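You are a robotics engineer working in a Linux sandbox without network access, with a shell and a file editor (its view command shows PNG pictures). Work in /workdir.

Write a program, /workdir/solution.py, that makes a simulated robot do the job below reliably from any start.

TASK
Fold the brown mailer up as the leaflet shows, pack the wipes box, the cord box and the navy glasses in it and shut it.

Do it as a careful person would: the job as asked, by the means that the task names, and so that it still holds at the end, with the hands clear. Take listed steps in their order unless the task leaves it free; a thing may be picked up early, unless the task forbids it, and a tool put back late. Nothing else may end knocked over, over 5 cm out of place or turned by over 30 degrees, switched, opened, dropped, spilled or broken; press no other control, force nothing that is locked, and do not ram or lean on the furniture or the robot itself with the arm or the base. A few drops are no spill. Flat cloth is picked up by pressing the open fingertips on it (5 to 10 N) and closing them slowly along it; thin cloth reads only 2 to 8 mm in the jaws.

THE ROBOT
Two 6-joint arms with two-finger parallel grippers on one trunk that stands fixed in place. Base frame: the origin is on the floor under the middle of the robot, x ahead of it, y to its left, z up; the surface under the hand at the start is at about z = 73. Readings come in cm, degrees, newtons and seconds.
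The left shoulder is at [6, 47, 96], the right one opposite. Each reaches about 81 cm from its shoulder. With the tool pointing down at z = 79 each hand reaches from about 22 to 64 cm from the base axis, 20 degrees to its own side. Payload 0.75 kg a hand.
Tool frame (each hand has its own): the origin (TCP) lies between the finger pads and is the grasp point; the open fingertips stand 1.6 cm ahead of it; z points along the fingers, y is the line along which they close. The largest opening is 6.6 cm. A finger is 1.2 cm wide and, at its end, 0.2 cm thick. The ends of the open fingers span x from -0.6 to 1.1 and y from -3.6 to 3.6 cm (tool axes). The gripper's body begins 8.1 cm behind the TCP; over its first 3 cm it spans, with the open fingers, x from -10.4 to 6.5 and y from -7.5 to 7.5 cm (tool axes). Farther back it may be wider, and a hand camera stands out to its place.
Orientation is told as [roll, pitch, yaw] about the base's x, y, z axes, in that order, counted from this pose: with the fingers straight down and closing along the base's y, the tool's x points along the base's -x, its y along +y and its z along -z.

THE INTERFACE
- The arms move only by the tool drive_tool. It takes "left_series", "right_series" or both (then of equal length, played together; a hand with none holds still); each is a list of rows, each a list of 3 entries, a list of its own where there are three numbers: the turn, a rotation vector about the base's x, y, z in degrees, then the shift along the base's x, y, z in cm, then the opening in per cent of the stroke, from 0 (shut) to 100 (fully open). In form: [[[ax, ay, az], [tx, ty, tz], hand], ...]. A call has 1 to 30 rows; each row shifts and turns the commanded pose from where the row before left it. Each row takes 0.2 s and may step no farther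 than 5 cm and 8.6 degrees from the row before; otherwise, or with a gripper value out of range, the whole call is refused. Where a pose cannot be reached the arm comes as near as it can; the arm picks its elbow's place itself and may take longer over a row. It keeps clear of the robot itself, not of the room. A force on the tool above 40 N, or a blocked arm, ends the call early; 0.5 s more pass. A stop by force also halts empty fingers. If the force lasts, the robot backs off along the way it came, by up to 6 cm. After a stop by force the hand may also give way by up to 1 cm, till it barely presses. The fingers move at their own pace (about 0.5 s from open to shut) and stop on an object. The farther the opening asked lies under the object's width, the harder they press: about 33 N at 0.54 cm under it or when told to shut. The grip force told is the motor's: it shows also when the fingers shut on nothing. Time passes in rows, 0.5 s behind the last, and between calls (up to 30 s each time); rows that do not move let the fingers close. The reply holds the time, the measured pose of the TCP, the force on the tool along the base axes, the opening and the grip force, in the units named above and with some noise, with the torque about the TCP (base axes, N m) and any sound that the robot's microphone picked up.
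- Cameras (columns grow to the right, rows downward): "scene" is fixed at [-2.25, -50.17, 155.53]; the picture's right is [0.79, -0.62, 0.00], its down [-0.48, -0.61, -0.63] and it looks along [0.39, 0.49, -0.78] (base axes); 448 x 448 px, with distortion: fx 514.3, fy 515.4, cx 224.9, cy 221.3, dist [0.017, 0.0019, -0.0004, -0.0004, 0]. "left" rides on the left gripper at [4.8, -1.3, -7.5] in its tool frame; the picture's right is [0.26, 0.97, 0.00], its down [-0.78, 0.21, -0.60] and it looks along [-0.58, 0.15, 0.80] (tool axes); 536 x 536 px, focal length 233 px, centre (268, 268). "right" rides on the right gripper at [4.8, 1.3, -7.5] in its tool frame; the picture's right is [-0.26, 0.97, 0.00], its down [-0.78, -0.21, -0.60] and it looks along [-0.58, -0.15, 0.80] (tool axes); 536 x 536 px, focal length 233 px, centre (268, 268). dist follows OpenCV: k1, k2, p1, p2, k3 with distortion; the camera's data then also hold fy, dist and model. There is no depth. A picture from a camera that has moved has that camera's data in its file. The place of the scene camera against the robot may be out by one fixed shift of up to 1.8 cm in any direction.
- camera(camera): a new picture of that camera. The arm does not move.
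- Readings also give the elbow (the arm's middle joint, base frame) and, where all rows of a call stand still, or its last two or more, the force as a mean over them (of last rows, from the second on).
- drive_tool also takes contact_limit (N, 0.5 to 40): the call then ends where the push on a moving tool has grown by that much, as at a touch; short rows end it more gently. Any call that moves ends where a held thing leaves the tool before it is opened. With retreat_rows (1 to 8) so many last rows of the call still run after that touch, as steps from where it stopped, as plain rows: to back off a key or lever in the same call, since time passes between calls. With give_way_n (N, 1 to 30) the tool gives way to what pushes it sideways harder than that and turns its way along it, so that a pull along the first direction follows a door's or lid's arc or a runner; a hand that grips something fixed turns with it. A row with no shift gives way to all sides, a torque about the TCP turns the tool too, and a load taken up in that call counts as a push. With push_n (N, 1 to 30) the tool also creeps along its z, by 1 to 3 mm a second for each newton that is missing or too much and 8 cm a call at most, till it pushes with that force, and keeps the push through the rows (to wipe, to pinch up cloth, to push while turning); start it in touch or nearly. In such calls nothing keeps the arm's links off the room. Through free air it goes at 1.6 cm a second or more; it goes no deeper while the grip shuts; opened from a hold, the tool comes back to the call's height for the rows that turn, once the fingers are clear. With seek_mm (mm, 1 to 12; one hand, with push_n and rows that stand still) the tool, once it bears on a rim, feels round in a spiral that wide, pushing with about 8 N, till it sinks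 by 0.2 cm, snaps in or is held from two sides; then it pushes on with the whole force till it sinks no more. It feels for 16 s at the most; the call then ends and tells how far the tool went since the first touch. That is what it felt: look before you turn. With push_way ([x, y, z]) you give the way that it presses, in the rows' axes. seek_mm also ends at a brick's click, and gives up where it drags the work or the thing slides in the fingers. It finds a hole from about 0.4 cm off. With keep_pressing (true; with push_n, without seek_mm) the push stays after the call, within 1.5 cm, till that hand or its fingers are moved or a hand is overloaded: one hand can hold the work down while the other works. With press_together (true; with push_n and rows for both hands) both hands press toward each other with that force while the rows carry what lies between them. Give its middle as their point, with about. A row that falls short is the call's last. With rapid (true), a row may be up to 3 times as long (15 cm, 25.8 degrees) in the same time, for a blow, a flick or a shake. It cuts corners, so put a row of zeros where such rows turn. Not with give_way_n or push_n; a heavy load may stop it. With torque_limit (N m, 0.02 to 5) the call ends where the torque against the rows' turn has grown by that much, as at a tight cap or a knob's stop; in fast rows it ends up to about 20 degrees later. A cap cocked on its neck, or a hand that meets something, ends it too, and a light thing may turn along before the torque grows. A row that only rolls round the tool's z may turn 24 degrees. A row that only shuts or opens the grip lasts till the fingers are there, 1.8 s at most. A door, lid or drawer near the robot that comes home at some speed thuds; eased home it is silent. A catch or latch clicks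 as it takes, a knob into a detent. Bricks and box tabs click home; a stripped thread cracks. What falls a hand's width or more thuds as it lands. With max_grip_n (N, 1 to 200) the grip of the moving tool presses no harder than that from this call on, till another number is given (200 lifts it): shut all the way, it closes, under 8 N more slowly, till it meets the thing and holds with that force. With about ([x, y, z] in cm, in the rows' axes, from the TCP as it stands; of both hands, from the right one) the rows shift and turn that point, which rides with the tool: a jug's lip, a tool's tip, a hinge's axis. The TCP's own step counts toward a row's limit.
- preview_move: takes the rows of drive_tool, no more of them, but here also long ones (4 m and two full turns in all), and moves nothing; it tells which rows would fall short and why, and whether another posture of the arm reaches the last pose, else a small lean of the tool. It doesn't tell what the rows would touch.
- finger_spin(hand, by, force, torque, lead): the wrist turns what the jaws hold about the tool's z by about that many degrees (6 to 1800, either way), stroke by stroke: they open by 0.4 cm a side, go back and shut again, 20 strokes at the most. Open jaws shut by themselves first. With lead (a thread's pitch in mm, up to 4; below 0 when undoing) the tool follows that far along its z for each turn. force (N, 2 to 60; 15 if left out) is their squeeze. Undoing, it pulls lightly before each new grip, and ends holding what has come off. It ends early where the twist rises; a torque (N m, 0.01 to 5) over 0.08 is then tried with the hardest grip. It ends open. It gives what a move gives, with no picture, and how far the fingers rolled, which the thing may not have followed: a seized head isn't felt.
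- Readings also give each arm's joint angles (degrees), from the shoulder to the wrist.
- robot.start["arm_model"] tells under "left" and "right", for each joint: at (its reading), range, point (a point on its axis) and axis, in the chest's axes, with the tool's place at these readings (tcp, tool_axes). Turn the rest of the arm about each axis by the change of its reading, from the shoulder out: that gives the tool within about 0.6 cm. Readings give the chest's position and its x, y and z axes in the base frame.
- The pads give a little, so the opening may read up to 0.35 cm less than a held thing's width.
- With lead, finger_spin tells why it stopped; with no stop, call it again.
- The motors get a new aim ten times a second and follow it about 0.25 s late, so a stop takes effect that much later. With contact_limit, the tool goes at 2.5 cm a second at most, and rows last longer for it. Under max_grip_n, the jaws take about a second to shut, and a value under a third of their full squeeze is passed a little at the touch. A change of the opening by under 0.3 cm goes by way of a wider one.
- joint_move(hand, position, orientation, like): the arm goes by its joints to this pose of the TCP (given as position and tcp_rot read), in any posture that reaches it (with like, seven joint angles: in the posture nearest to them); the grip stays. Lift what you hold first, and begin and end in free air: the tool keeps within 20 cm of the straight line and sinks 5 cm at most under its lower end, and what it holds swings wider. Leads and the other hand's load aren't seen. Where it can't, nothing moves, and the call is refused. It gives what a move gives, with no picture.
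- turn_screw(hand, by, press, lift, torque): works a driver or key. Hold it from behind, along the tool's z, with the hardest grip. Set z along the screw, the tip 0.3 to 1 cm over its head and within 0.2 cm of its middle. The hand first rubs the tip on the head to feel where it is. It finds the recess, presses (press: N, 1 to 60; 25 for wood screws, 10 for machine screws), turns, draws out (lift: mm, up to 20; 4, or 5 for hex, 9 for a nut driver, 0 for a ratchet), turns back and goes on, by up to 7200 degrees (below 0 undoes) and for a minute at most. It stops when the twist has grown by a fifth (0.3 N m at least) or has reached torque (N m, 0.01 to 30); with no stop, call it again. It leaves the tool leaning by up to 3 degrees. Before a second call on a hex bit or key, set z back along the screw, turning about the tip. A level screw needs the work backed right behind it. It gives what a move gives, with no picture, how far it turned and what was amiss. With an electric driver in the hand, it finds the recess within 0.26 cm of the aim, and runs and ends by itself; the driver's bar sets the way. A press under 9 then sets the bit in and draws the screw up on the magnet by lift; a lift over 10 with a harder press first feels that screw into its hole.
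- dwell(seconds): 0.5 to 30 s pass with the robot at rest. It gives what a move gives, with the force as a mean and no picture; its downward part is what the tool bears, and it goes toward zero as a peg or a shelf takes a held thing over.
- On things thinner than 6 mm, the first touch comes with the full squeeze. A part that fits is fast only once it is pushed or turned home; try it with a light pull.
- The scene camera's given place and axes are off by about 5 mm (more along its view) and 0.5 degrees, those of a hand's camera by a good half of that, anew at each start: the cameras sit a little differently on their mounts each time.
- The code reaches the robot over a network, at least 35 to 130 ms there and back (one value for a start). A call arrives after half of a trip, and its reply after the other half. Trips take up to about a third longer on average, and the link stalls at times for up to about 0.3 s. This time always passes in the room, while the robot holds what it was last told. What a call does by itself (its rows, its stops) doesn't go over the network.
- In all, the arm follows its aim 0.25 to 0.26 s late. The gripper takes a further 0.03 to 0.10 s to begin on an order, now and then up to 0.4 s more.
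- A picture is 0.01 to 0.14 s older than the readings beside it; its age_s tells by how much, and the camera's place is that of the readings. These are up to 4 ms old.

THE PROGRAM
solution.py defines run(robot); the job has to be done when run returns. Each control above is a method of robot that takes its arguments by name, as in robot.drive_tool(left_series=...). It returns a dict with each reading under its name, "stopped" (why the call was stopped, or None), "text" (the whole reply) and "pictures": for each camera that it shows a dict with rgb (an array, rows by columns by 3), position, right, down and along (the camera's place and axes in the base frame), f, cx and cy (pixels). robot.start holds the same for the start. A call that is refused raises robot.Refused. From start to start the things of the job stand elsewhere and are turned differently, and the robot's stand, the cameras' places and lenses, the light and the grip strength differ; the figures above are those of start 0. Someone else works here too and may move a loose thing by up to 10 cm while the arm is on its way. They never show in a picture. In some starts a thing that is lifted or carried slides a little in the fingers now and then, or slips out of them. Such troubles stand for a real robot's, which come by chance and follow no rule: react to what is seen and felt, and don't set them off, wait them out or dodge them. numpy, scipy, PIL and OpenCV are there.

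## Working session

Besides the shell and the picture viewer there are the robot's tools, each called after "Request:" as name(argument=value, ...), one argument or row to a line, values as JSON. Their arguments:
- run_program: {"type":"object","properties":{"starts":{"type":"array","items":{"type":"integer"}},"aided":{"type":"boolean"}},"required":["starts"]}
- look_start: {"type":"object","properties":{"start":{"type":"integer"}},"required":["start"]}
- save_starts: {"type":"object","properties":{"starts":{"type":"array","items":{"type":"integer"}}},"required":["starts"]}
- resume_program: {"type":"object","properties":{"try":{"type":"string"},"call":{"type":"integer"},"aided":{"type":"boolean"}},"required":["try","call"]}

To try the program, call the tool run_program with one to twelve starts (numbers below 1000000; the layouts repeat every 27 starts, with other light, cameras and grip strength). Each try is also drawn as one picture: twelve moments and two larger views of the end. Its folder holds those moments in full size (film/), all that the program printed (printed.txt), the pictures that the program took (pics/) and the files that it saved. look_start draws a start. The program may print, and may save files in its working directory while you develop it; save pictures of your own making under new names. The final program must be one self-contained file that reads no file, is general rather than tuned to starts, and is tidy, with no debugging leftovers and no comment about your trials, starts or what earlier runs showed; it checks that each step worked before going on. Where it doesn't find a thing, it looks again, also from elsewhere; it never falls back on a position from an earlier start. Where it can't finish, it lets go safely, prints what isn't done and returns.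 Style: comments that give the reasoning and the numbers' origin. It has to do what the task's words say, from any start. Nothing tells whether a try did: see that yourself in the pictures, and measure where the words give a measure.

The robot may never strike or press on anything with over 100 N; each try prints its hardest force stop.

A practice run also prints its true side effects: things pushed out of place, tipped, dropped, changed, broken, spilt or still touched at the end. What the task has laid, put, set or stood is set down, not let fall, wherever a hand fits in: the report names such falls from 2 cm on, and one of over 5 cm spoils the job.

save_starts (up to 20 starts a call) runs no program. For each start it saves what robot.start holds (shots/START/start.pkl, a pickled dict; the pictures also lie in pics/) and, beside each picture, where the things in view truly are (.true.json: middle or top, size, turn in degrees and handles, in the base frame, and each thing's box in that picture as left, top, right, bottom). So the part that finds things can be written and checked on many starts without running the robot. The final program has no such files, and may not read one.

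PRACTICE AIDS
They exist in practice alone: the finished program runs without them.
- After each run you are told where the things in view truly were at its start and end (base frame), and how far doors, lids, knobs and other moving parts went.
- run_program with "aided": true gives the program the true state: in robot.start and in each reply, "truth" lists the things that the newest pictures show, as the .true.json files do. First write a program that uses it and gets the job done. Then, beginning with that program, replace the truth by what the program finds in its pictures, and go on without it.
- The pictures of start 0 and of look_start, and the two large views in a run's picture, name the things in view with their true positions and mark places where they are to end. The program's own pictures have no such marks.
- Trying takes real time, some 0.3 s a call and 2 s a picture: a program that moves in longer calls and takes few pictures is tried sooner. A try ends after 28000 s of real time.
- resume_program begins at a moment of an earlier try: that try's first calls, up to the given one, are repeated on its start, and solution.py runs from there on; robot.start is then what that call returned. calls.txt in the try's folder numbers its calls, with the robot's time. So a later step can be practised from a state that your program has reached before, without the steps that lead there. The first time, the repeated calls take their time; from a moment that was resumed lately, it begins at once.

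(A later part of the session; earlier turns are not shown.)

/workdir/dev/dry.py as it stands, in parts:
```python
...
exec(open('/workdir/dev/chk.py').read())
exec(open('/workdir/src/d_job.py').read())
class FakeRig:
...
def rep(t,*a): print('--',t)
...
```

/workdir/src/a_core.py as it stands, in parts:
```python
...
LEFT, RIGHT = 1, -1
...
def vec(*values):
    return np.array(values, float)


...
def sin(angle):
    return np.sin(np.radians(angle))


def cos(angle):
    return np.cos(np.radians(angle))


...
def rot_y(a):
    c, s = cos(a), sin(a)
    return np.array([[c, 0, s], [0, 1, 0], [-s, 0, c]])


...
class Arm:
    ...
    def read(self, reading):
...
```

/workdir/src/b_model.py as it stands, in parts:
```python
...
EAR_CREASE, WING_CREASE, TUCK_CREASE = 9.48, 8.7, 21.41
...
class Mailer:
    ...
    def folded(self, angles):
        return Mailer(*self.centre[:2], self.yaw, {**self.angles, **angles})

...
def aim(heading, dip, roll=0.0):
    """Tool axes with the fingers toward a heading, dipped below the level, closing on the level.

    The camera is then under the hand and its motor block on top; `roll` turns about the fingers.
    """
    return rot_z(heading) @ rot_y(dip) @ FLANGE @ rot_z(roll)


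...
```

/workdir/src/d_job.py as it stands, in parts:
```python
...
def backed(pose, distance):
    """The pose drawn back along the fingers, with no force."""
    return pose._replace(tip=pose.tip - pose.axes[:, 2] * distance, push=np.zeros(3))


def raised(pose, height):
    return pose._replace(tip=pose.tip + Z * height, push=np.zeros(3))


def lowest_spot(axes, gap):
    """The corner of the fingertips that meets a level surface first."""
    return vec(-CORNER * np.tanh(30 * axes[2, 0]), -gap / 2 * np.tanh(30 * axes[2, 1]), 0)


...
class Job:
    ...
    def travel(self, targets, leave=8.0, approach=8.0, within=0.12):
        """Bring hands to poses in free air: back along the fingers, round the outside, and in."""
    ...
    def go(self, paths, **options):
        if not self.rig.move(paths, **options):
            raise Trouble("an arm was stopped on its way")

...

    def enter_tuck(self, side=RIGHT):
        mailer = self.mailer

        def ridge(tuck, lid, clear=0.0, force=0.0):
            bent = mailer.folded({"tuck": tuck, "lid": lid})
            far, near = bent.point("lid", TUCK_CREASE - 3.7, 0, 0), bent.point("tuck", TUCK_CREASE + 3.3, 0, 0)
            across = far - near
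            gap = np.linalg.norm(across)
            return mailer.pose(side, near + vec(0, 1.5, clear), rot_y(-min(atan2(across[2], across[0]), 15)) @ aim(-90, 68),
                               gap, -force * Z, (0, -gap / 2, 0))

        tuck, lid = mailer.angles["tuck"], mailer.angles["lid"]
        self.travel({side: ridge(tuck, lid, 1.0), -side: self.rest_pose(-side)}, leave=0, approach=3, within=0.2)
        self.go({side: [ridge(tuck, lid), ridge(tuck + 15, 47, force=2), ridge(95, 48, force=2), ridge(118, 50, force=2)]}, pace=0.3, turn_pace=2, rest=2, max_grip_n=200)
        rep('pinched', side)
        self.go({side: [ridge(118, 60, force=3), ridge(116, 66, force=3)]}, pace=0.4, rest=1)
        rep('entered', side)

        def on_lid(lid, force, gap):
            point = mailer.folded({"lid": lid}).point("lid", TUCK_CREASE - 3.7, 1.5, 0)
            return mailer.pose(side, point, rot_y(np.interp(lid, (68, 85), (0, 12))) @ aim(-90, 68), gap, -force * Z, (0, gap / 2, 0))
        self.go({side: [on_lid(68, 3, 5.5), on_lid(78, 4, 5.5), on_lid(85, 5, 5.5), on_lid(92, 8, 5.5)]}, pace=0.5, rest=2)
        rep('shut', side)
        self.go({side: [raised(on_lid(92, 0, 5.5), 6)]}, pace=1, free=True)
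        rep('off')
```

Request:
resume_program(
  try="063_start5",
  call=382,
  aided=true,
)

```text
start 5: the program ran to its end; ended at 800 s after 13 calls; force stops 0; side effects: order box lid is still touched; picture: runs/064_start5/film.png
truly, at the start (base frame, cm): brown mailer middle [33.8, 1.3, 73.1], turned -87.0 degrees; wipes box middle [56.7, -19.9, 73.8], turned 136.0 degrees; brown mailer inside top [34.2, 1.4, 73.3], turned -87.0 degrees; cord box middle [57.9, 21.3, 73.8], turned 0.0 degrees; navy glasses middle [33.9, -26.8, 74.3], turned -11.0 degrees; brown mailer left outer wall middle [33.1, 14.3, 73.1], turned to -0.0 degrees (shut 90.0, open 0.0); brown mailer left back ear middle [41.3, 13.5, 73.1], turned to 0.0 degrees (shut 90.0, open 0.0); brown mailer left wall top middle [32.9, 17.8, 73.1], turned to -0.0 degrees (shut 90.0, open 0.0); brown mailer back wall middle [42.1, 1.8, 73.1], turned to -0.0 degrees (shut 90.0, open 0.0); brown mailer left front ear middle [25.0, 12.6, 73.1], turned to -0.0 degrees (shut 90.0, open 0.0); brown mailer front wall middle [25.5, 0.9, 73.1], turned to -0.0 degrees (shut 90.0, open 0.0); navy glasses right temple middle [33.5, -25.9, 73.8], turned to 87.6 degrees (shut 88.0, open 0.0); brown mailer left inner wall middle [32.7, 21.2, 73.1], turned to -0.0 degrees (shut 90.0, open 0.0); navy glasses left temple middle [34.5, -26.0, 73.2], turned to 85.0 degrees (shut 85.0, open 0.0); brown mailer left lid wing middle [49.6, 13.2, 73.1], turned to 0.0 degrees (shut 90.0, open 0.0); orange sunglasses middle [39.6, -44.9, 73.9], turned -87.0 degrees
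truly, at the end (base frame, cm): brown mailer middle [38.0, 2.2, 73.1], turned -85.0 degrees; wipes box middle [38.3, -1.3, 74.1], turned -175.0 degrees; cord box middle [37.9, 5.6, 74.1], turned 5.0 degrees; navy glasses middle [38.7, 1.8, 76.2], turned 94.0 degrees; brown mailer tuck flap middle [32.4, 1.8, 85.3], turned to 44.7 degrees (shut 90.0, open 0.0); brown mailer lid middle [39.1, 2.3, 82.5], turned to 50.8 degrees (shut 90.0, open 0.0); brown mailer right lid wing middle [38.3, -6.0, 80.7], turned to 102.8 degrees (shut 90.0, open 0.0); brown mailer front wall middle [32.8, 1.8, 76.3], turned to 88.3 degrees (shut 90.0, open 0.0); brown mailer right wall top middle [38.7, -7.3, 79.4], turned to 91.0 degrees (shut 90.0, open 0.0); navy glasses right temple middle [37.8, 1.2, 75.7], turned to 87.6 degrees (shut 88.0, open 0.0); brown mailer left lid wing middle [37.0, 10.7, 80.7], turned to 94.3 degrees (shut 90.0, open 0.0); brown mailer right inner wall middle [38.7, -6.9, 76.4], turned to 88.3 degrees (shut 90.0, open 0.0); brown mailer left wall top middle [37.2, 11.7, 79.5], turned to 77.3 degrees (shut 90.0, open 0.0); brown mailer back wall middle [43.1, 2.6, 76.3], turned to 91.2 degrees (shut 90.0, open 0.0); brown mailer left inner wall middle [37.3, 11.3, 76.5], turned to 101.9 degrees (shut 90.0, open 0.0); brown mailer left outer wall middle [37.2, 12.0, 76.3], turned to 89.7 degrees (shut 90.0, open 0.0)
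truly, parts that move: brown mailer left outer wall turns from 90 (shut) to 0 (open) degrees: -0 at the start, -0 to 89.7 on the way, 89.7 at the end; brown mailer left back ear turns from 90 (shut) to 0 (open) degrees: 0 at the start, 0 to 89.5 on the way, 89.5 at the end; brown mailer left wall top turns from 90 (shut) to 0 (open) degrees: -0 at the start, -0 to 77.6 on the way, 77.3 at the end; brown mailer back wall turns from 90 (shut) to 0 (open) degrees: -0 at the start, -0 to 91.2 on the way, 91.2 at the end; brown mailer left front ear turns from 90 (shut) to 0 (open) degrees: -0 at the start, -0 to 89.4 on the way, 89.4 at the end; brown mailer front wall turns from 90 (shut) to 0 (open) degrees: -0 at the start, -0 to 88.3 on the way, 88.3 at the end; navy glasses right temple turns from 88 (shut) to 0 (open) degrees: 87.6 at the start, 87.6 to 87.7 on the way, 87.6 at the end; brown mailer left inner wall turns from 90 (shut) to 0 (open) degrees: -0 at the start, -0 to 101.9 on the way, 101.9 at the end
388 pinched: r p[-1.91 -1.27 9.83] e[-0.31 0.23 -0.18] F[1. 1. 1.] g3.85 | M[38.7, 2.6, 73.1] 6 t0 fw=88 llw=94 l=62 rfe=89 riw=88 rlw=103 row=90 rwt=91 tf=78
389 entered: r p[-2.47 -1.31 7.33] e[-0.28 0.19 -0.23] F[-1. 1. 3.] g3.95 | M[38.8, 2.6, 73.1] 6 t0 bw=91 fw=88 l=82 rfe=89 riw=88 rlw=103 row=90 rwt=91 tf=59
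390 shut: r p[-3.22 -1.61 7.7 ] e[ 0.69 -0.11 0.85] F[-2. -6. 19.] g5.38 | M[38.4, 2.4, 73.1] 6 t0 bw=91 fw=88 l=86 rfe=89 riw=88 rlw=103 row=90 rwt=91 tf=25
391 off: | M[38.0, 2.2, 73.1] 5 t0 fw=88 llw=94 l=53 rfe=89 riw=88 rlw=103 row=90 rwt=91 tf=45
394 M[38. 2.2] 4.8 front=88 back=91 lid=53 tuck=45 beL=90 feL=90 oL=90 tL=77 iL=102 wL=94 beR=90 feR=89 oR=90 tR=91 iR=88 wR=103: | M[38.0, 2.2, 73.1] 5 t0 bw=91 fw=88 liw=102 llw=94 low=90 lwt=77 l=53 riw=88 rlw=103 rwt=91 tf=45
395 end: | M[38.0, 2.2, 73.1] 5 t0 bw=91 fw=88 liw=102 llw=94 low=90 lwt=77 l=51 riw=88 rlw=103 rwt=91 tf=45
```

```bash
cd /workdir; python3 - <<'E'
s=open('src/d_job.py').read()
a=s.index('    def enter_tuck')
s=s[:a]+'''    def hold_wall(self, side):
        axes = aim(-90, 38)
        pose = self.mailer.pose(side, (-1.7, 9.55, 6.6), axes, 4.6, spot=lowest_spot(axes, 0))
        self.travel({side: raised(pose, 0.8)}, leave=0, approach=4)
        self.go({side: [pose, pose._replace(push=-18 * Z)]}, pace=0.5)
        rep('held', side)

    def enter_tuck(self, side=RIGHT):
        self.hold_wall(-side)
        mailer = self.mailer

        def ridge(tuck, lid, gap=6.0, pitch=0.0, force=0.0, clear=0.0):
            near = mailer.folded({"tuck": tuck, "lid": lid}).point("tuck", TUCK_CREASE + 3.4, 1.0, -clear)
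            push = force * vec(-cos(lid + tuck), 0, -sin(lid + tuck) - 0.3)
            return mailer.pose(side, near, rot_y(-pitch) @ aim(-90, 62), gap, push, (0, -gap / 2, 0))

        tuck, lid = mailer.angles["tuck"], mailer.angles["lid"]
        self.travel({side: ridge(tuck, lid, clear=1.0)}, leave=0, approach=2, within=0.2)
        self.go({side: [ridge(tuck, lid), ridge(tuck + 15, 42, force=1.5), ridge(95, 46, force=3), ridge(112, 48, force=4)]}, pace=0.4, rest=1, max_grip_n=200)
        rep('112', side)
        self.go({side: [ridge(118, 54, 4.6, 14, 4), ridge(118, 60, 4.3, 5, 3), ridge(116, 66, 4.3, -3, 3)]}, pace=0.3, turn_pace=3, rest=1)
        rep('entered', side)

        def on_lid(lid, force):
            point = mailer.folded({"lid": lid}).point("lid", TUCK_CREASE - 4.2, 1.0, 0)
            return mailer.pose(side, point, rot_y(np.interp(lid, (68, 85), (0, 12))) @ aim(-90, 62), 6.0, -force * Z, (0, 3.0, 0))
        self.go({side: [on_lid(68, 3), on_lid(76, 4)]}, pace=0.5, rest=1)
        rep('76', side)
        self.go({-side: backed(self.arms[-side].goal, 5)}, pace=1, free=True)
        self.go({side: [on_lid(85, 5), on_lid(91, 8)]}, pace=0.5, rest=2)
        rep('shut', side)
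        self.go({side: [raised(on_lid(91, 0), 6)]}, pace=1, free=True)
        rep('off')
'''
open('src/d_job.py','w').write(s)
E
B="'front':88,'back':91,**EARS(90),**SIDEW(90)"
python3 dev/dry.py "start(Mailer(37,2.4,4,{$B,'lid':22,'tuck':55,('wing',1):94,('wing',-1):100})); job.arms[-1].goal=job.clip(-1,90,.6,7,5.8); job.enter_tuck()
for t,l,g,p in((118,54,4.6,14),(118,60,4.3,5),(116,66,4.3,-3)):
  m=job.mailer.folded({'tuck':t,'lid':l}); n=m.point('tuck',TUCK_CREASE+3.4,0,0); f=m.point('lid',TUCK_CREASE-4.2,0,0); print(n,f,np.linalg.norm(f-n),-atan2((f-n)[2],(f-n)[0]))
print(rot_y(-14)@aim(-90,62))
" | sed -E 's/ fin[-+]1\/(lid|wing|tuck)=[-0-9.]+//g' | cut -c1-140 | sed -n '6,7p;12,40p'
```

```text
[-2.3 9.1 7. ]: [l q[ -34 28 125 -103 40 145]] [r q[ 26 28 124 108 50 4]] hands 24.6 tip/tip
[-2.3 9.1 7. ]: [l q[ -34 28 125 -103 40 145]] [r q[ 26 28 124 108 50 4]] hands 24.6 tip/tip
[ 1.2 -1.9 19.2]: [l q[ -34 28 125 -103 40 145]] [r q[ 49 31 73 23 58 -55]] hands 12.6 block/tip
[ 1.1 -0.9 17.4]: [l q[ -34 28 125 -103 40 145]] [r q[ 49 34 72 23 56 -55]] hands 12.0 block/fin+1
[ 0.9 -0.9 16.5]: [l q[ -34 28 125 -103 40 145]] [r q[ 50 34 73 24 54 -55]] hands 11.5 block/block
[-1.9 -1.1 12.5]: [l q[ -34 28 125 -103 40 145]] [r q[ 52 33 83 26 45 -57]] hands 8.8 block/block
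[-1.4 -1.1 10.7]: [l q[ -34 28 125 -103 40 145]] [r q[ 52 36 83 27 44 -59] rail/tuck=1.0 cam/tuck=0.2] hands 7.9 block/block
[-0.7 -1. 9.8]: [l q[ -34 28 125 -103 40 145]] [r q[ 51 37 81 28 44 -60] rail/lid=1.1 rail/tuck=0.2 cam/tuck=-0.4 rail/wing=1.1] hands 7.7 b
-- 112
[-1.4 -1.1 9.4]: [l q[ -34 28 125 -103 40 145]] [r q[ 56 33 92 16 26 -55] rail/tuck=-0.5 cam/tuck=0.5] hands 7.5 block/block
[-1.7 -1.1 8.1]: [l q[ -34 28 125 -103 40 145]] [r q[ 53 36 88 26 34 -61] rail/lid=-0.3 rail/tuck=-2.4 cam/tuck=0.7 rail/wing=0.4] hands 7.4
[-1.9 -1.1 6.8]: [l q[ -34 28 125 -103 40 145]] [r q[ 51 40 83 32 42 -63] rail/lid=-1.6 rail/tuck=-2.7 cam/tuck=1.2 rail/wing=-0.4 cam/wing=
-- entered
[-3.2 -1.2 8.7]: [l q[ -34 28 125 -103 40 145]] [r q[ 53 36 87 29 39 -61] rail/lid=0.1 rail/tuck=-1.4 cam/tuck=0.7 rail/wing=0.5] hands 7.4 
[-3.4 -1.2 8.2]: [l q[ -34 28 125 -103 40 145]] [r q[ 52 38 84 33 45 -62] rail/lid=-0.8 rail/tuck=-2.4 cam/tuck=0.7 rail/wing=0.2] hands 7.4
-- 76
[-2.6 13. 10.1]: [l q[-28 20 130 -94 42 140]] [r q[ 52 38 84 33 45 -62] rail/lid=-0.8 rail/tuck=-2.4 cam/tuck=0.7 rail/wing=0.2] hands 11.6 
[-3.6 -1.3 7.6]: [l q[-28 20 130 -94 42 140]] [r q[ 50 41 80 36 51 -62] rail/lid=-1.5 rail/tuck=-2.8 cam/tuck=0.8 rail/wing=-0.4] hands 11.7
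[-3.6 -1.3 7. ]: [l q[-28 20 130 -94 42 140]] [r q[ 50 42 80 36 51 -62] rail/lid=-1.8 rail/tuck=-2.7 cam/tuck=1.2 wrist/wing=1.2 rail/wing=-
-- shut
[-3.6 -1.3 13. ]: [l q[-28 20 130 -94 42 140]] [r q[ 50 36 78 33 57 -57]] hands 11.4 block/block
-- off
[-3.7  0.   8.8] [0.4 0.  9.9] 4.227426983269919 -14.664764169840598
[-3.9  0.   7.9] [0.1 0.  9.4] 4.227426983269924 -20.664764169840744
[-4.1  0.   6.9] [-0.2  0.   8.8] 4.335215931746838 -25.99650361003535
[[ 0.1  1.   0.2]
 [ 0.9  0.  -0.5]
 [-0.5  0.2 -0.9]]
```

```bash
cd /workdir && ls && ls src dev && wc -l src/*.py && cat src/a_core.py
```

```text
__pycache__
d
dev
mk
out
p
pics
q
runs
shots
solution.py
src
start0
dev:
an.py
c1.py
c2.py
cal.pkl
cal1.py
cal2.py
cal3.py
chk.py
d_job_059.bak
d_job_060.bak
dry.py
e01.py
e02.py
e03.py
e04.py
e05.py
e06.py
e07.py
e08.py
e09.py
e10.py
e11.py
e12.py
e13.py
e14.py
e15.py
e16.py
e17.py
e18.py
e19.py
e20.py
e21.py
e22.py
e23.py
e24.py
e25.py
e26.py
e27.py
e28.py
e29.py
e30.py
e31.py
e32.py
e33.py
e34.py
e35.py
e36.py
e37.py
fit0.py
gen_cal.py
geo.py
lib0.py
lib1.py
mask.pkl
mont.py
summ.py
tr.py
u.py
wrap.py
x5.py

src:
a_core.py
b_model.py
d_job.py
  318 src/a_core.py
  128 src/b_model.py
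  494 src/d_job.py
  940 total
import itertools
import re
from collections import namedtuple

import cv2
import numpy as np
from scipy.ndimage import map_coordinates
from scipy.optimize import least_squares
from scipy.spatial.transform import Rotation

# ---------------------------------------------------------------- geometry
# Lengths are in cm, angles in degrees and forces in newtons throughout.

X, Y, Z = np.eye(3)
LEFT, RIGHT = 1, -1
SIDES = (LEFT, RIGHT)
NAME = {LEFT: "left", RIGHT: "right"}


class Trouble(Exception):
    """A step could not be done; the text says which."""


def vec(*values):
    return np.array(values, float)


def unit(v):
    return np.asarray(v, float) / np.linalg.norm(v)


def sin(angle):
    return np.sin(np.radians(angle))


def cos(angle):
    return np.cos(np.radians(angle))


def atan2(y, x):
    return np.degrees(np.arctan2(y, x))


def wrap(angle, period=360.0):
    return (angle + period / 2) % period - period / 2


def rot_x(a):
    c, s = cos(a), sin(a)
    return np.array([[1, 0, 0], [0, c, -s], [0, s, c]])


def rot_y(a):
    c, s = cos(a), sin(a)
    return np.array([[c, 0, s], [0, 1, 0], [-s, 0, c]])


def rot_z(a):
    c, s = cos(a), sin(a)
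    return np.array([[c, -s, 0], [s, c, 0], [0, 0, 1]])


def turn(rotation_vector):
    return Rotation.from_rotvec(rotation_vector, degrees=True).as_matrix()


def turn_of(matrix):
    return Rotation.from_matrix(matrix).as_rotvec(degrees=True)


def tool_axes(along, x_hint):
    """The tool's axes with the fingers along a direction and x as near to a hint as can be."""
    z = unit(along)
    x = unit(x_hint - z * (x_hint @ z))
    return np.column_stack([x, np.cross(z, x), z])


# ---------------------------------------------------------------- the arms
# Link lengths and joint ranges are those of robot.start["arm_model"].

ELBOW = vec(5.955, 0, 30)
FOREARM, HAND = 30.0, 19.97
TIP = 1.6                       # the fingertips stand this far ahead of the TCP
STROKE = 6.6
FLANGE = np.array([[0, 0, 1.0], [0, 1, 0], [-1, 0, 0]])
JOINT_LOW, JOINT_HIGH = vec(-175, -104, 2, -175, -105, -175), vec(175, 70, 178, 175, 126, 175)
# The joints are springs with friction. Measured as command minus reading: degrees lost to
# friction, degrees of sag per N m of weight, and degrees given per N m from outside.
FRICTION = vec(0.29, 0.62, 0.52, 0.07, 0.11, 0.29)
SAG = vec(0, -0.11, -0.24, -1.2, -0.6, -0.8)
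GIVE = vec(0.6, 0.22, 0.25, 0.72, 0.72, 1.0)

# A hand's goal: the point between the fingertips, the tool's axes, the opening, the force to exert.
Pose = namedtuple("Pose", "tip axes gap push", defaults=(np.zeros(3),))


def shoulder(side):
    return vec(6, 47 * side, 96)


def chain(side, q):
    """TCP, tool axes, and a point and the axis of each joint, at the joint angles q."""
    waist = rot_z(q[0])
    upper = waist @ rot_y(q[1])
    fore = upper @ rot_y(q[2] - 90)
    rolled = fore @ rot_x(q[3])
    hand = rolled @ rot_y(q[4]) @ rot_x(q[5])
    root = shoulder(side)
    elbow = root + upper @ ELBOW
    wrist = elbow + fore[:, 0] * FOREARM
    points = np.array([root, root, elbow, wrist, wrist, wrist])
    axes = np.array([Z, waist[:, 1], waist[:, 1], fore[:, 0], rolled[:, 1], hand[:, 0]])
    return wrist + hand[:, 0] * HAND, hand @ FLANGE, points, axes


def solve_joints(side, tcp, axes, near=None):
    """The joint angles for a pose: with the wrist bent down, or the way that is nearer to `near`."""
    reach = tcp - axes[:, 2] * HAND - shoulder(side)
    upper, bend = np.linalg.norm(ELBOW), atan2(ELBOW[0], ELBOW[2])
    span = min(np.linalg.norm(reach), upper + FOREARM - 1e-6)
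    lift = np.degrees(np.arccos((upper ** 2 + span ** 2 - FOREARM ** 2) / (2 * upper * span)))
    inner = np.degrees(np.arccos((upper ** 2 + FOREARM ** 2 - span ** 2) / (2 * upper * FOREARM)))
    arm = vec(atan2(reach[1], reach[0]), atan2(np.hypot(*reach[:2]), reach[2]) - lift - bend,
              180 - inner + bend)
    w = (rot_z(arm[0]) @ rot_y(arm[1] + arm[2] - 90)).T @ axes @ FLANGE.T
    wrist = vec(atan2(w[1, 0], -w[2, 0]), atan2(np.hypot(w[1, 0], w[2, 0]), w[0, 0]),
                atan2(w[0, 1], w[0, 2]))
    flipped = wrap(wrist * vec(1, -1, 1) + vec(180, 0, 180))
    if near is not None and abs(flipped - near[3:]).sum() < abs(wrist - near[3:]).sum():
        wrist = flipped
    return np.r_[arm, wrist]


def hand_parts(side, pose):
    """The hand as convex pieces, each by its corners: fingers, rail, motor block, camera, wrist."""
    def block(x, y, z):
        return np.array(list(itertools.product(x, y, z)), float)

    half = pose.gap / 2
    # Distance behind the tip, half width and thickness of a finger, as the cameras show them.
    finger = np.vstack([block((-width, width), (half, half + thickness), (-back,))
                        for back, width, thickness in ((0, 0.55, 0.2), (4, 1.7, 2.1), (6.6, 2.7, 2.85), (9.3, 2.8, 2.85))])
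    parts = (finger, finger * (1, -1, 1), block((-3, 3), (-7.5, 7.5), (-9.5, -13.6)),
             block((-10.8, -3), (-2.1, 2.1), (-10.6, -16.1)),
             block((3, 6.6), vec(-0.9, 0.9) - 1.3 * side, (-8.7, -11.1)), block((-3.2, 3), (-3, 3), (-13.6, -23.6)))
    return [part @ pose.axes.T + pose.tip for part in parts]


def hand_points(side, pose):
    """Points on the hand, about a centimetre apart."""
    share = np.linspace(0, 1, 8)[:, None, None, None]
    return np.vstack([(part[:, None] * share + part * (1 - share))[:, *np.triu_indices(len(part), 1)].reshape(-1, 3)
                      for part in hand_parts(side, pose)])


class Arm:
    """Turns true poses into the commands that bring a soft, slightly miscounted arm there."""

    def __init__(self, side, reading):
        self.side, self.name = side, NAME[side]
        self.miscount = np.zeros(6)     # true joint angles minus read ones
        self.shift = np.zeros(3)        # true place of the shoulder minus the given one
        self.drag = np.zeros(6)         # which way each joint last moved, from -1 to 1
        self.read(reading)
        self.goal = self.pose()
        self.resume()

    def read(self, reading):
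        angles = np.delete(reading[self.name + "_joint angles"], 2).astype(float)
        angles[[0, 3, 5]] *= -self.side
        self.read_tcp = vec(*reading[self.name + "_position"])
        self.read_axes = Rotation.from_euler(
            "xyz", reading[self.name + "_tcp_rot"], degrees=True).as_matrix() @ np.diag([-1, 1, -1])
        self.joints = solve_joints(self.side, self.read_tcp, self.read_axes, angles)
        self.opening = reading[self.name + "_opening"]
        self.force = vec(*reading.get(self.name + "_mean force", reading[self.name + "_wrist_force"]))

    def pose(self):
        """Where the hand truly is."""
        tcp, axes = chain(self.side, self.joints + self.miscount)[:2]
        return Pose(tcp + self.shift + axes[:, 2] * TIP, axes, self.opening)

    def is_free(self):
        """In free air a hand comes within 0.6 cm of its goal and reads under 5 N."""
        return np.linalg.norm(self.pose().tip - self.goal.tip) < 0.9 and np.linalg.norm(self.force) < 7

    def resume(self, push=np.zeros(3)):
        """Plan on from where the hand is, exerting that force."""
        self.goal = self.pose()._replace(gap=self.goal.gap, push=push)
        self.planned = self.joints
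        self.command = self.command_for(self.joints, push)

    def joints_for(self, pose, near=None):
        tcp = pose.tip - pose.axes[:, 2] * TIP - self.shift
        return solve_joints(self.side, tcp, pose.axes, near) - self.miscount

    def slack(self, pose):
        """How many degrees the joints keep from their ends, and the wrist from its dead point."""
        q = self.joints_for(pose)
        return min((q - JOINT_LOW).min(), (JOINT_HIGH - q).min(), q[2] - 14, q[4] - 14)

    def command_for(self, q, push):
        tcp, axes, points, pivots = chain(self.side, q)
        # Weight (N), centre and last carrying joint of the upper arm, the forearm and the hand.
        links = ((7.7, points[1] + 0.75 * (points[2] - points[1]), 1),
                 (7.3, points[2] + pivots[3] * 18.8, 2), (7.0, points[3] + axes @ vec(-2.2, 0, 9.8), 5))
        weight = sum((np.cross(centre - points, -load * Z) * pivots).sum(1) * (np.arange(6) <= last)
                     for load, centre, last in links) / 100
        outside = (np.cross(tcp + axes[:, 2] * TIP - points, push) * pivots).sum(1) / 100
        return chain(self.side, q + SAG * weight + FRICTION * self.drag + GIVE * outside)[:2]

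    def step(self, pose):
        """The turn and shift of the command that take the hand on to a pose close by."""
        q = self.joints_for(pose, self.planned)
        self.drag = np.clip(self.drag + (q - self.planned) / 0.06, -1, 1)
        before, self.command = self.command, self.command_for(q, pose.push)
        self.planned, self.goal = q, pose
        return turn_of(self.command[1] @ before[1].T), self.command[0] - before[0]

    def between(self, a, b, share):
        """A pose on the straight way from a to b.

        Wide turns follow the joints, which keeps the wrist clear of its dead point.
        """
        spin = turn_of(b.axes @ a.axes.T)
        axes = turn(spin * share) @ a.axes
        if self.swing(a, b) > 30:
            first, last = self.joints_for(a), self.joints_for(b)
            axes = chain(self.side, first + (last - first) * share + self.miscount)[1]
        return Pose(a.tip + (b.tip - a.tip) * share, axes, a.gap + (b.gap - a.gap) * share,
                    a.push + (b.push - a.push) * share)

    def swing(self, a, b):
        """How far the joint that turns most has to turn from a to b."""
        return abs(self.joints_for(b) - self.joints_for(a)).max()


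class Rig:
    """Both arms, moved together along lists of poses."""

    def __init__(self, robot):
        self.robot = robot
        self.arms = {side: Arm(side, robot.start) for side in SIDES}
        self.clicks = 0
        self.carrying = False

    def move(self, paths, pace=3.0, turn_pace=7.0, rest=0, free=False, **options):
        """Follow paths {side: poses} in step, at `pace` cm a row. False if the robot stopped short.

        With free, the hands end in free air, and their readings correct the planning.
        """
        paths = {side: [self.arms[side].goal, *([path] if isinstance(path, Pose) else path)]
                 for side, path in paths.items()}
        stages = []
        for index in range(1, max(map(len, paths.values()))):
            legs = {side: (path + path[-1:] * index)[index - 1:index + 1] for side, path in paths.items()}
            count = int(max(max(np.linalg.norm(b.tip - a.tip) / pace, np.linalg.norm(b.push - a.push) / 8,
                                self.arms[side].swing(a, b) / turn_pace)
                            for side, (a, b) in legs.items())) + 1
            stages += [{side: self.arms[side].between(a, b, k / count) for side, (a, b) in legs.items()}
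                       for k in range(1, count + 1)]
        stages += stages[-1:] * rest
        while stages:
            stages = self.play(stages, options)
        if stages is None:
            return False
        if free:
            if not all(self.arms[side].is_free() for side in paths):
                return False
            for side in paths:
                self.arms[side].resume()
        return True

    def play(self, stages, options):
        """Send as many stages as fit in one call. Gives those that remain, None if the way is barred."""
        rows, owners = {side: [] for side in stages[0]}, []
        for number, stage in enumerate(stages, 1):
            steps = {side: self.arms[side].step(pose) for side, pose in stage.items()}
            # A row may hold 8.6 degrees and 5 cm at the most, and a call 30 rows.
            parts = int(max(max(np.linalg.norm(spin) / 8.4, np.linalg.norm(shift) / 4.8)
                            for spin, shift in steps.values())) + 1
            for side, (spin, shift) in steps.items():
                opening = float(np.clip(stage[side].gap / STROKE * 100, 0, 100))
                rows[side] += [[(spin / parts).tolist(), (shift / parts).tolist(), opening]] * parts
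            owners += [number] * parts
            if len(owners) > 26:
                break
        reply = self.robot.drive_tool(**{NAME[side] + "_series": rows[side] for side in rows}, **options)
        self.clicks += reply["text"].count("click")
        still = {side: (arm.read_tcp, arm.read_axes) for side, arm in self.arms.items()
                 if all(np.linalg.norm(row[1]) < 0.01 for row in rows.get(side, ()))}
        for arm in self.arms.values():
            arm.read(reply)
        # A stop resets the commands of both hands, a pose out of reach that of the one.
        goals = {side: arm.goal for side, arm in self.arms.items()}
        reset = [arm for arm in self.arms.values()
                 if reply["stopped"] or arm.name + " hand out of reach" in reply["text"]]
        for arm in reset:
            arm.resume(-arm.force)
            arm.command = still.get(arm.side, arm.command)
        # Card that gives way between the fingers is taken for a lost load: both hands then go on.
        slid = re.search(r"stopped in row (\d+).*held thing left", reply["text"])
        if slid and not self.carrying:
            number = owners[min(int(slid[1]), len(owners)) - 1]
            return [{**goals, **stage} for stage in stages[min(number, len(stages) - 1):]]
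        return None if reset else stages[owners[-1]:]

    def place(self, paths, within=0.1, **options):
        """Move through free air, and correct until the readings agree with the last poses."""
        ends = {side: path if isinstance(path, Pose) else path[-1] for side, path in paths.items()}
        for _ in range(3):
            if not self.move(paths, free=True, **options):
                return False
            paths = {side: end for side, end in ends.items()
                     if np.linalg.norm(self.arms[side].pose().tip - end.tip) > within}
            if not paths:
                break
        return True
```

```bash
cd /workdir && cat src/b_model.py
```

```text
# ---------------------------------------------------------------- the mailer
# Its own axes: u toward the lid, v to the left, z up, from the middle of the base on the table.
# The outlines were measured on pictures of the flat blank.

TABLE = 73.0
CARD = 0.3
HALF_DEPTH, HALF_WIDTH = 5.15, 9.83     # the base's creases
WALL = 6.3                              # from a wall's foot crease to its top
EAR_CREASE, WING_CREASE, TUCK_CREASE = 9.48, 8.7, 21.41
SIDE_END = 22.95                        # the free edge of an inner wall

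# A panel hangs on its parent by a crease that lies `at` from the middle in the direction `out`.
Panel = namedtuple("Panel", "parent out at outline")


def cut_blank():
    def box(u0, u1, v):
        return np.array([(u0, -v), (u1, -v), (u1, v), (u0, v)], float)

    panels = {
        "base": Panel(None, X, 0, box(-HALF_DEPTH, HALF_DEPTH, HALF_WIDTH)),
        "front": Panel("base", -X, HALF_DEPTH, box(-11.43, -HALF_DEPTH, EAR_CREASE)),
        "back": Panel("base", X, HALF_DEPTH, box(HALF_DEPTH, 11.45, EAR_CREASE)),
        "lid": Panel("back", X, 11.45, box(11.45, TUCK_CREASE, WING_CREASE)),
        "tuck": Panel("lid", X, TUCK_CREASE, np.array([
            (TUCK_CREASE, -8.1), (25.2, -8.1), (26.5, -7.55), (27.05, -6.2),
            (27.05, 6.2), (26.5, 7.55), (25.2, 8.1), (TUCK_CREASE, 8.1)])),
    }
    ear = np.array([(5.4, EAR_CREASE), (11.35, EAR_CREASE), (11.35, 11.3), (9.7, 14.1), (5.4, 14.1)])
    for side in SIDES:
        for name, parent, at, outline in (
                ("back ear", "back", EAR_CREASE, ear),
                ("front ear", "front", EAR_CREASE, ear[::-1] * (-1, 1)),
                ("outer", "base", HALF_WIDTH, [(-5.28, HALF_WIDTH), (5.28, HALF_WIDTH), (5.28, 16.12), (-5.28, 16.12)]),
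                ("top", ("outer", side), 16.12, [(-4.85, 16.12), (4.85, 16.12), (4.85, 16.82), (-4.85, 16.82)]),
                ("inner", ("top", side), 16.82, [(-4.85, 16.82), (4.85, 16.82), (4.7, SIDE_END), (-4.7, SIDE_END)]),
                ("wing", "lid", WING_CREASE, [(11.7, WING_CREASE), (20.95, WING_CREASE), (18.8, 13.95),
                                              (15.9, 13.95), (13.9, 12.7), (12.35, 10.9)])):
            panels[name, side] = Panel(parent, Y * side, at, (np.array(outline) * (1, side))[::side])
    return panels


PANELS = cut_blank()
CREASES = [name for name in PANELS if name != "base"]


def beyond(name, points):
    """How far points of the flat blank lie outside a panel; below zero within it."""
    outline = PANELS[name].outline
    edges = np.roll(outline, -1, 0) - outline
    normals = edges[:, ::-1] * (1, -1) / np.linalg.norm(edges, axis=1)[:, None]
    return (points[..., :2] @ normals.T - (outline * normals).sum(1)).max(-1)


def strip(side):
    """The three panels that are rolled into a side wall."""
    return ("outer", side), ("top", side), ("inner", side)


class Mailer:
    """Where the mailer lies, and how far each crease is folded."""

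    def __init__(self, x, y, yaw, angles=None):
        self.centre, self.yaw, self.axes = vec(x, y, TABLE), yaw, rot_z(yaw)
        self.angles = {**dict.fromkeys(CREASES, 0.0), **(angles or {})}

    def folded(self, angles):
        return Mailer(*self.centre[:2], self.yaw, {**self.angles, **angles})

    def frames(self):
        """For each panel, the turn and shift that take it from the flat blank to its place."""
        frames = {"base": (self.axes, self.centre)}
        for name in CREASES:
            panel = PANELS[name]
            angle = self.angles[name]
            fold = rot_y(-angle * panel.out[0]) if panel.out[0] else rot_x(angle * panel.out[1])
            pivot = panel.out * panel.at + Z * CARD / 2
            axes, origin = frames[panel.parent]
            frames[name] = axes @ fold, origin + axes @ (pivot - fold @ pivot)
        return frames

    def point(self, panel, u, v, z=CARD / 2):
        """Where a point of the flat blank now is, in the mailer's own axes."""
        axes, origin = self.frames()[panel]
        return (axes @ vec(u, v, z) + origin - self.centre) @ self.axes

    def distance(self, points):
        """How near the nearest of the points comes to the card."""
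        nearest = np.inf
        for name, (axes, origin) in self.frames().items():
            flat = (points - origin) @ axes
            nearest = min(nearest, np.hypot(np.maximum(beyond(name, flat), 0), flat[:, 2] - CARD / 2).min())
        return nearest - CARD / 2

    def pose(self, side, point, axes, gap=0.0, push=(0, 0, 0), spot=(0, 0, 0)):
        """A hand's pose from the mailer's axes, given for the left hand and mirrored for the right.

        `spot` is the part of the hand that is to be at the point, from between the fingertips.
        """
        mirror = np.diag([1.0, side, 1.0])
        frame = self.axes @ mirror
        return Pose(self.centre + frame @ (vec(*point) - axes @ vec(*spot)), frame @ axes @ mirror,
                    gap, frame @ vec(*push))

    def on(self, side, panel, point, axes, gap=0.0, push=(0, 0, 0)):
        """The same for a hand that rides on a panel: point and axes are those on the flat blank."""
        fold = self.axes.T @ self.frames()[panel][0]
        return self.pose(side, self.point(panel, *point), fold @ axes, gap, push)


def aim(heading, dip, roll=0.0):
    """Tool axes with the fingers toward a heading, dipped below the level, closing on the level.

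    The camera is then under the hand and its motor block on top; `roll` turns about the fingers.
    """
    return rot_z(heading) @ rot_y(dip) @ FLANGE @ rot_z(roll)


# ---------------------------------------------------------------- the things to pack

Thing = namedtuple("Thing", "name size")
WIPES = Thing("wipes box", (7.5, 5.0, 1.6))
CORD = Thing("cord box", (7.0, 4.5, 1.6))
GLASSES = Thing("navy glasses", (13.7, 4.7, 2.7))
THINGS = (WIPES, CORD, GLASSES)
Place = namedtuple("Place", "foot yaw")
```

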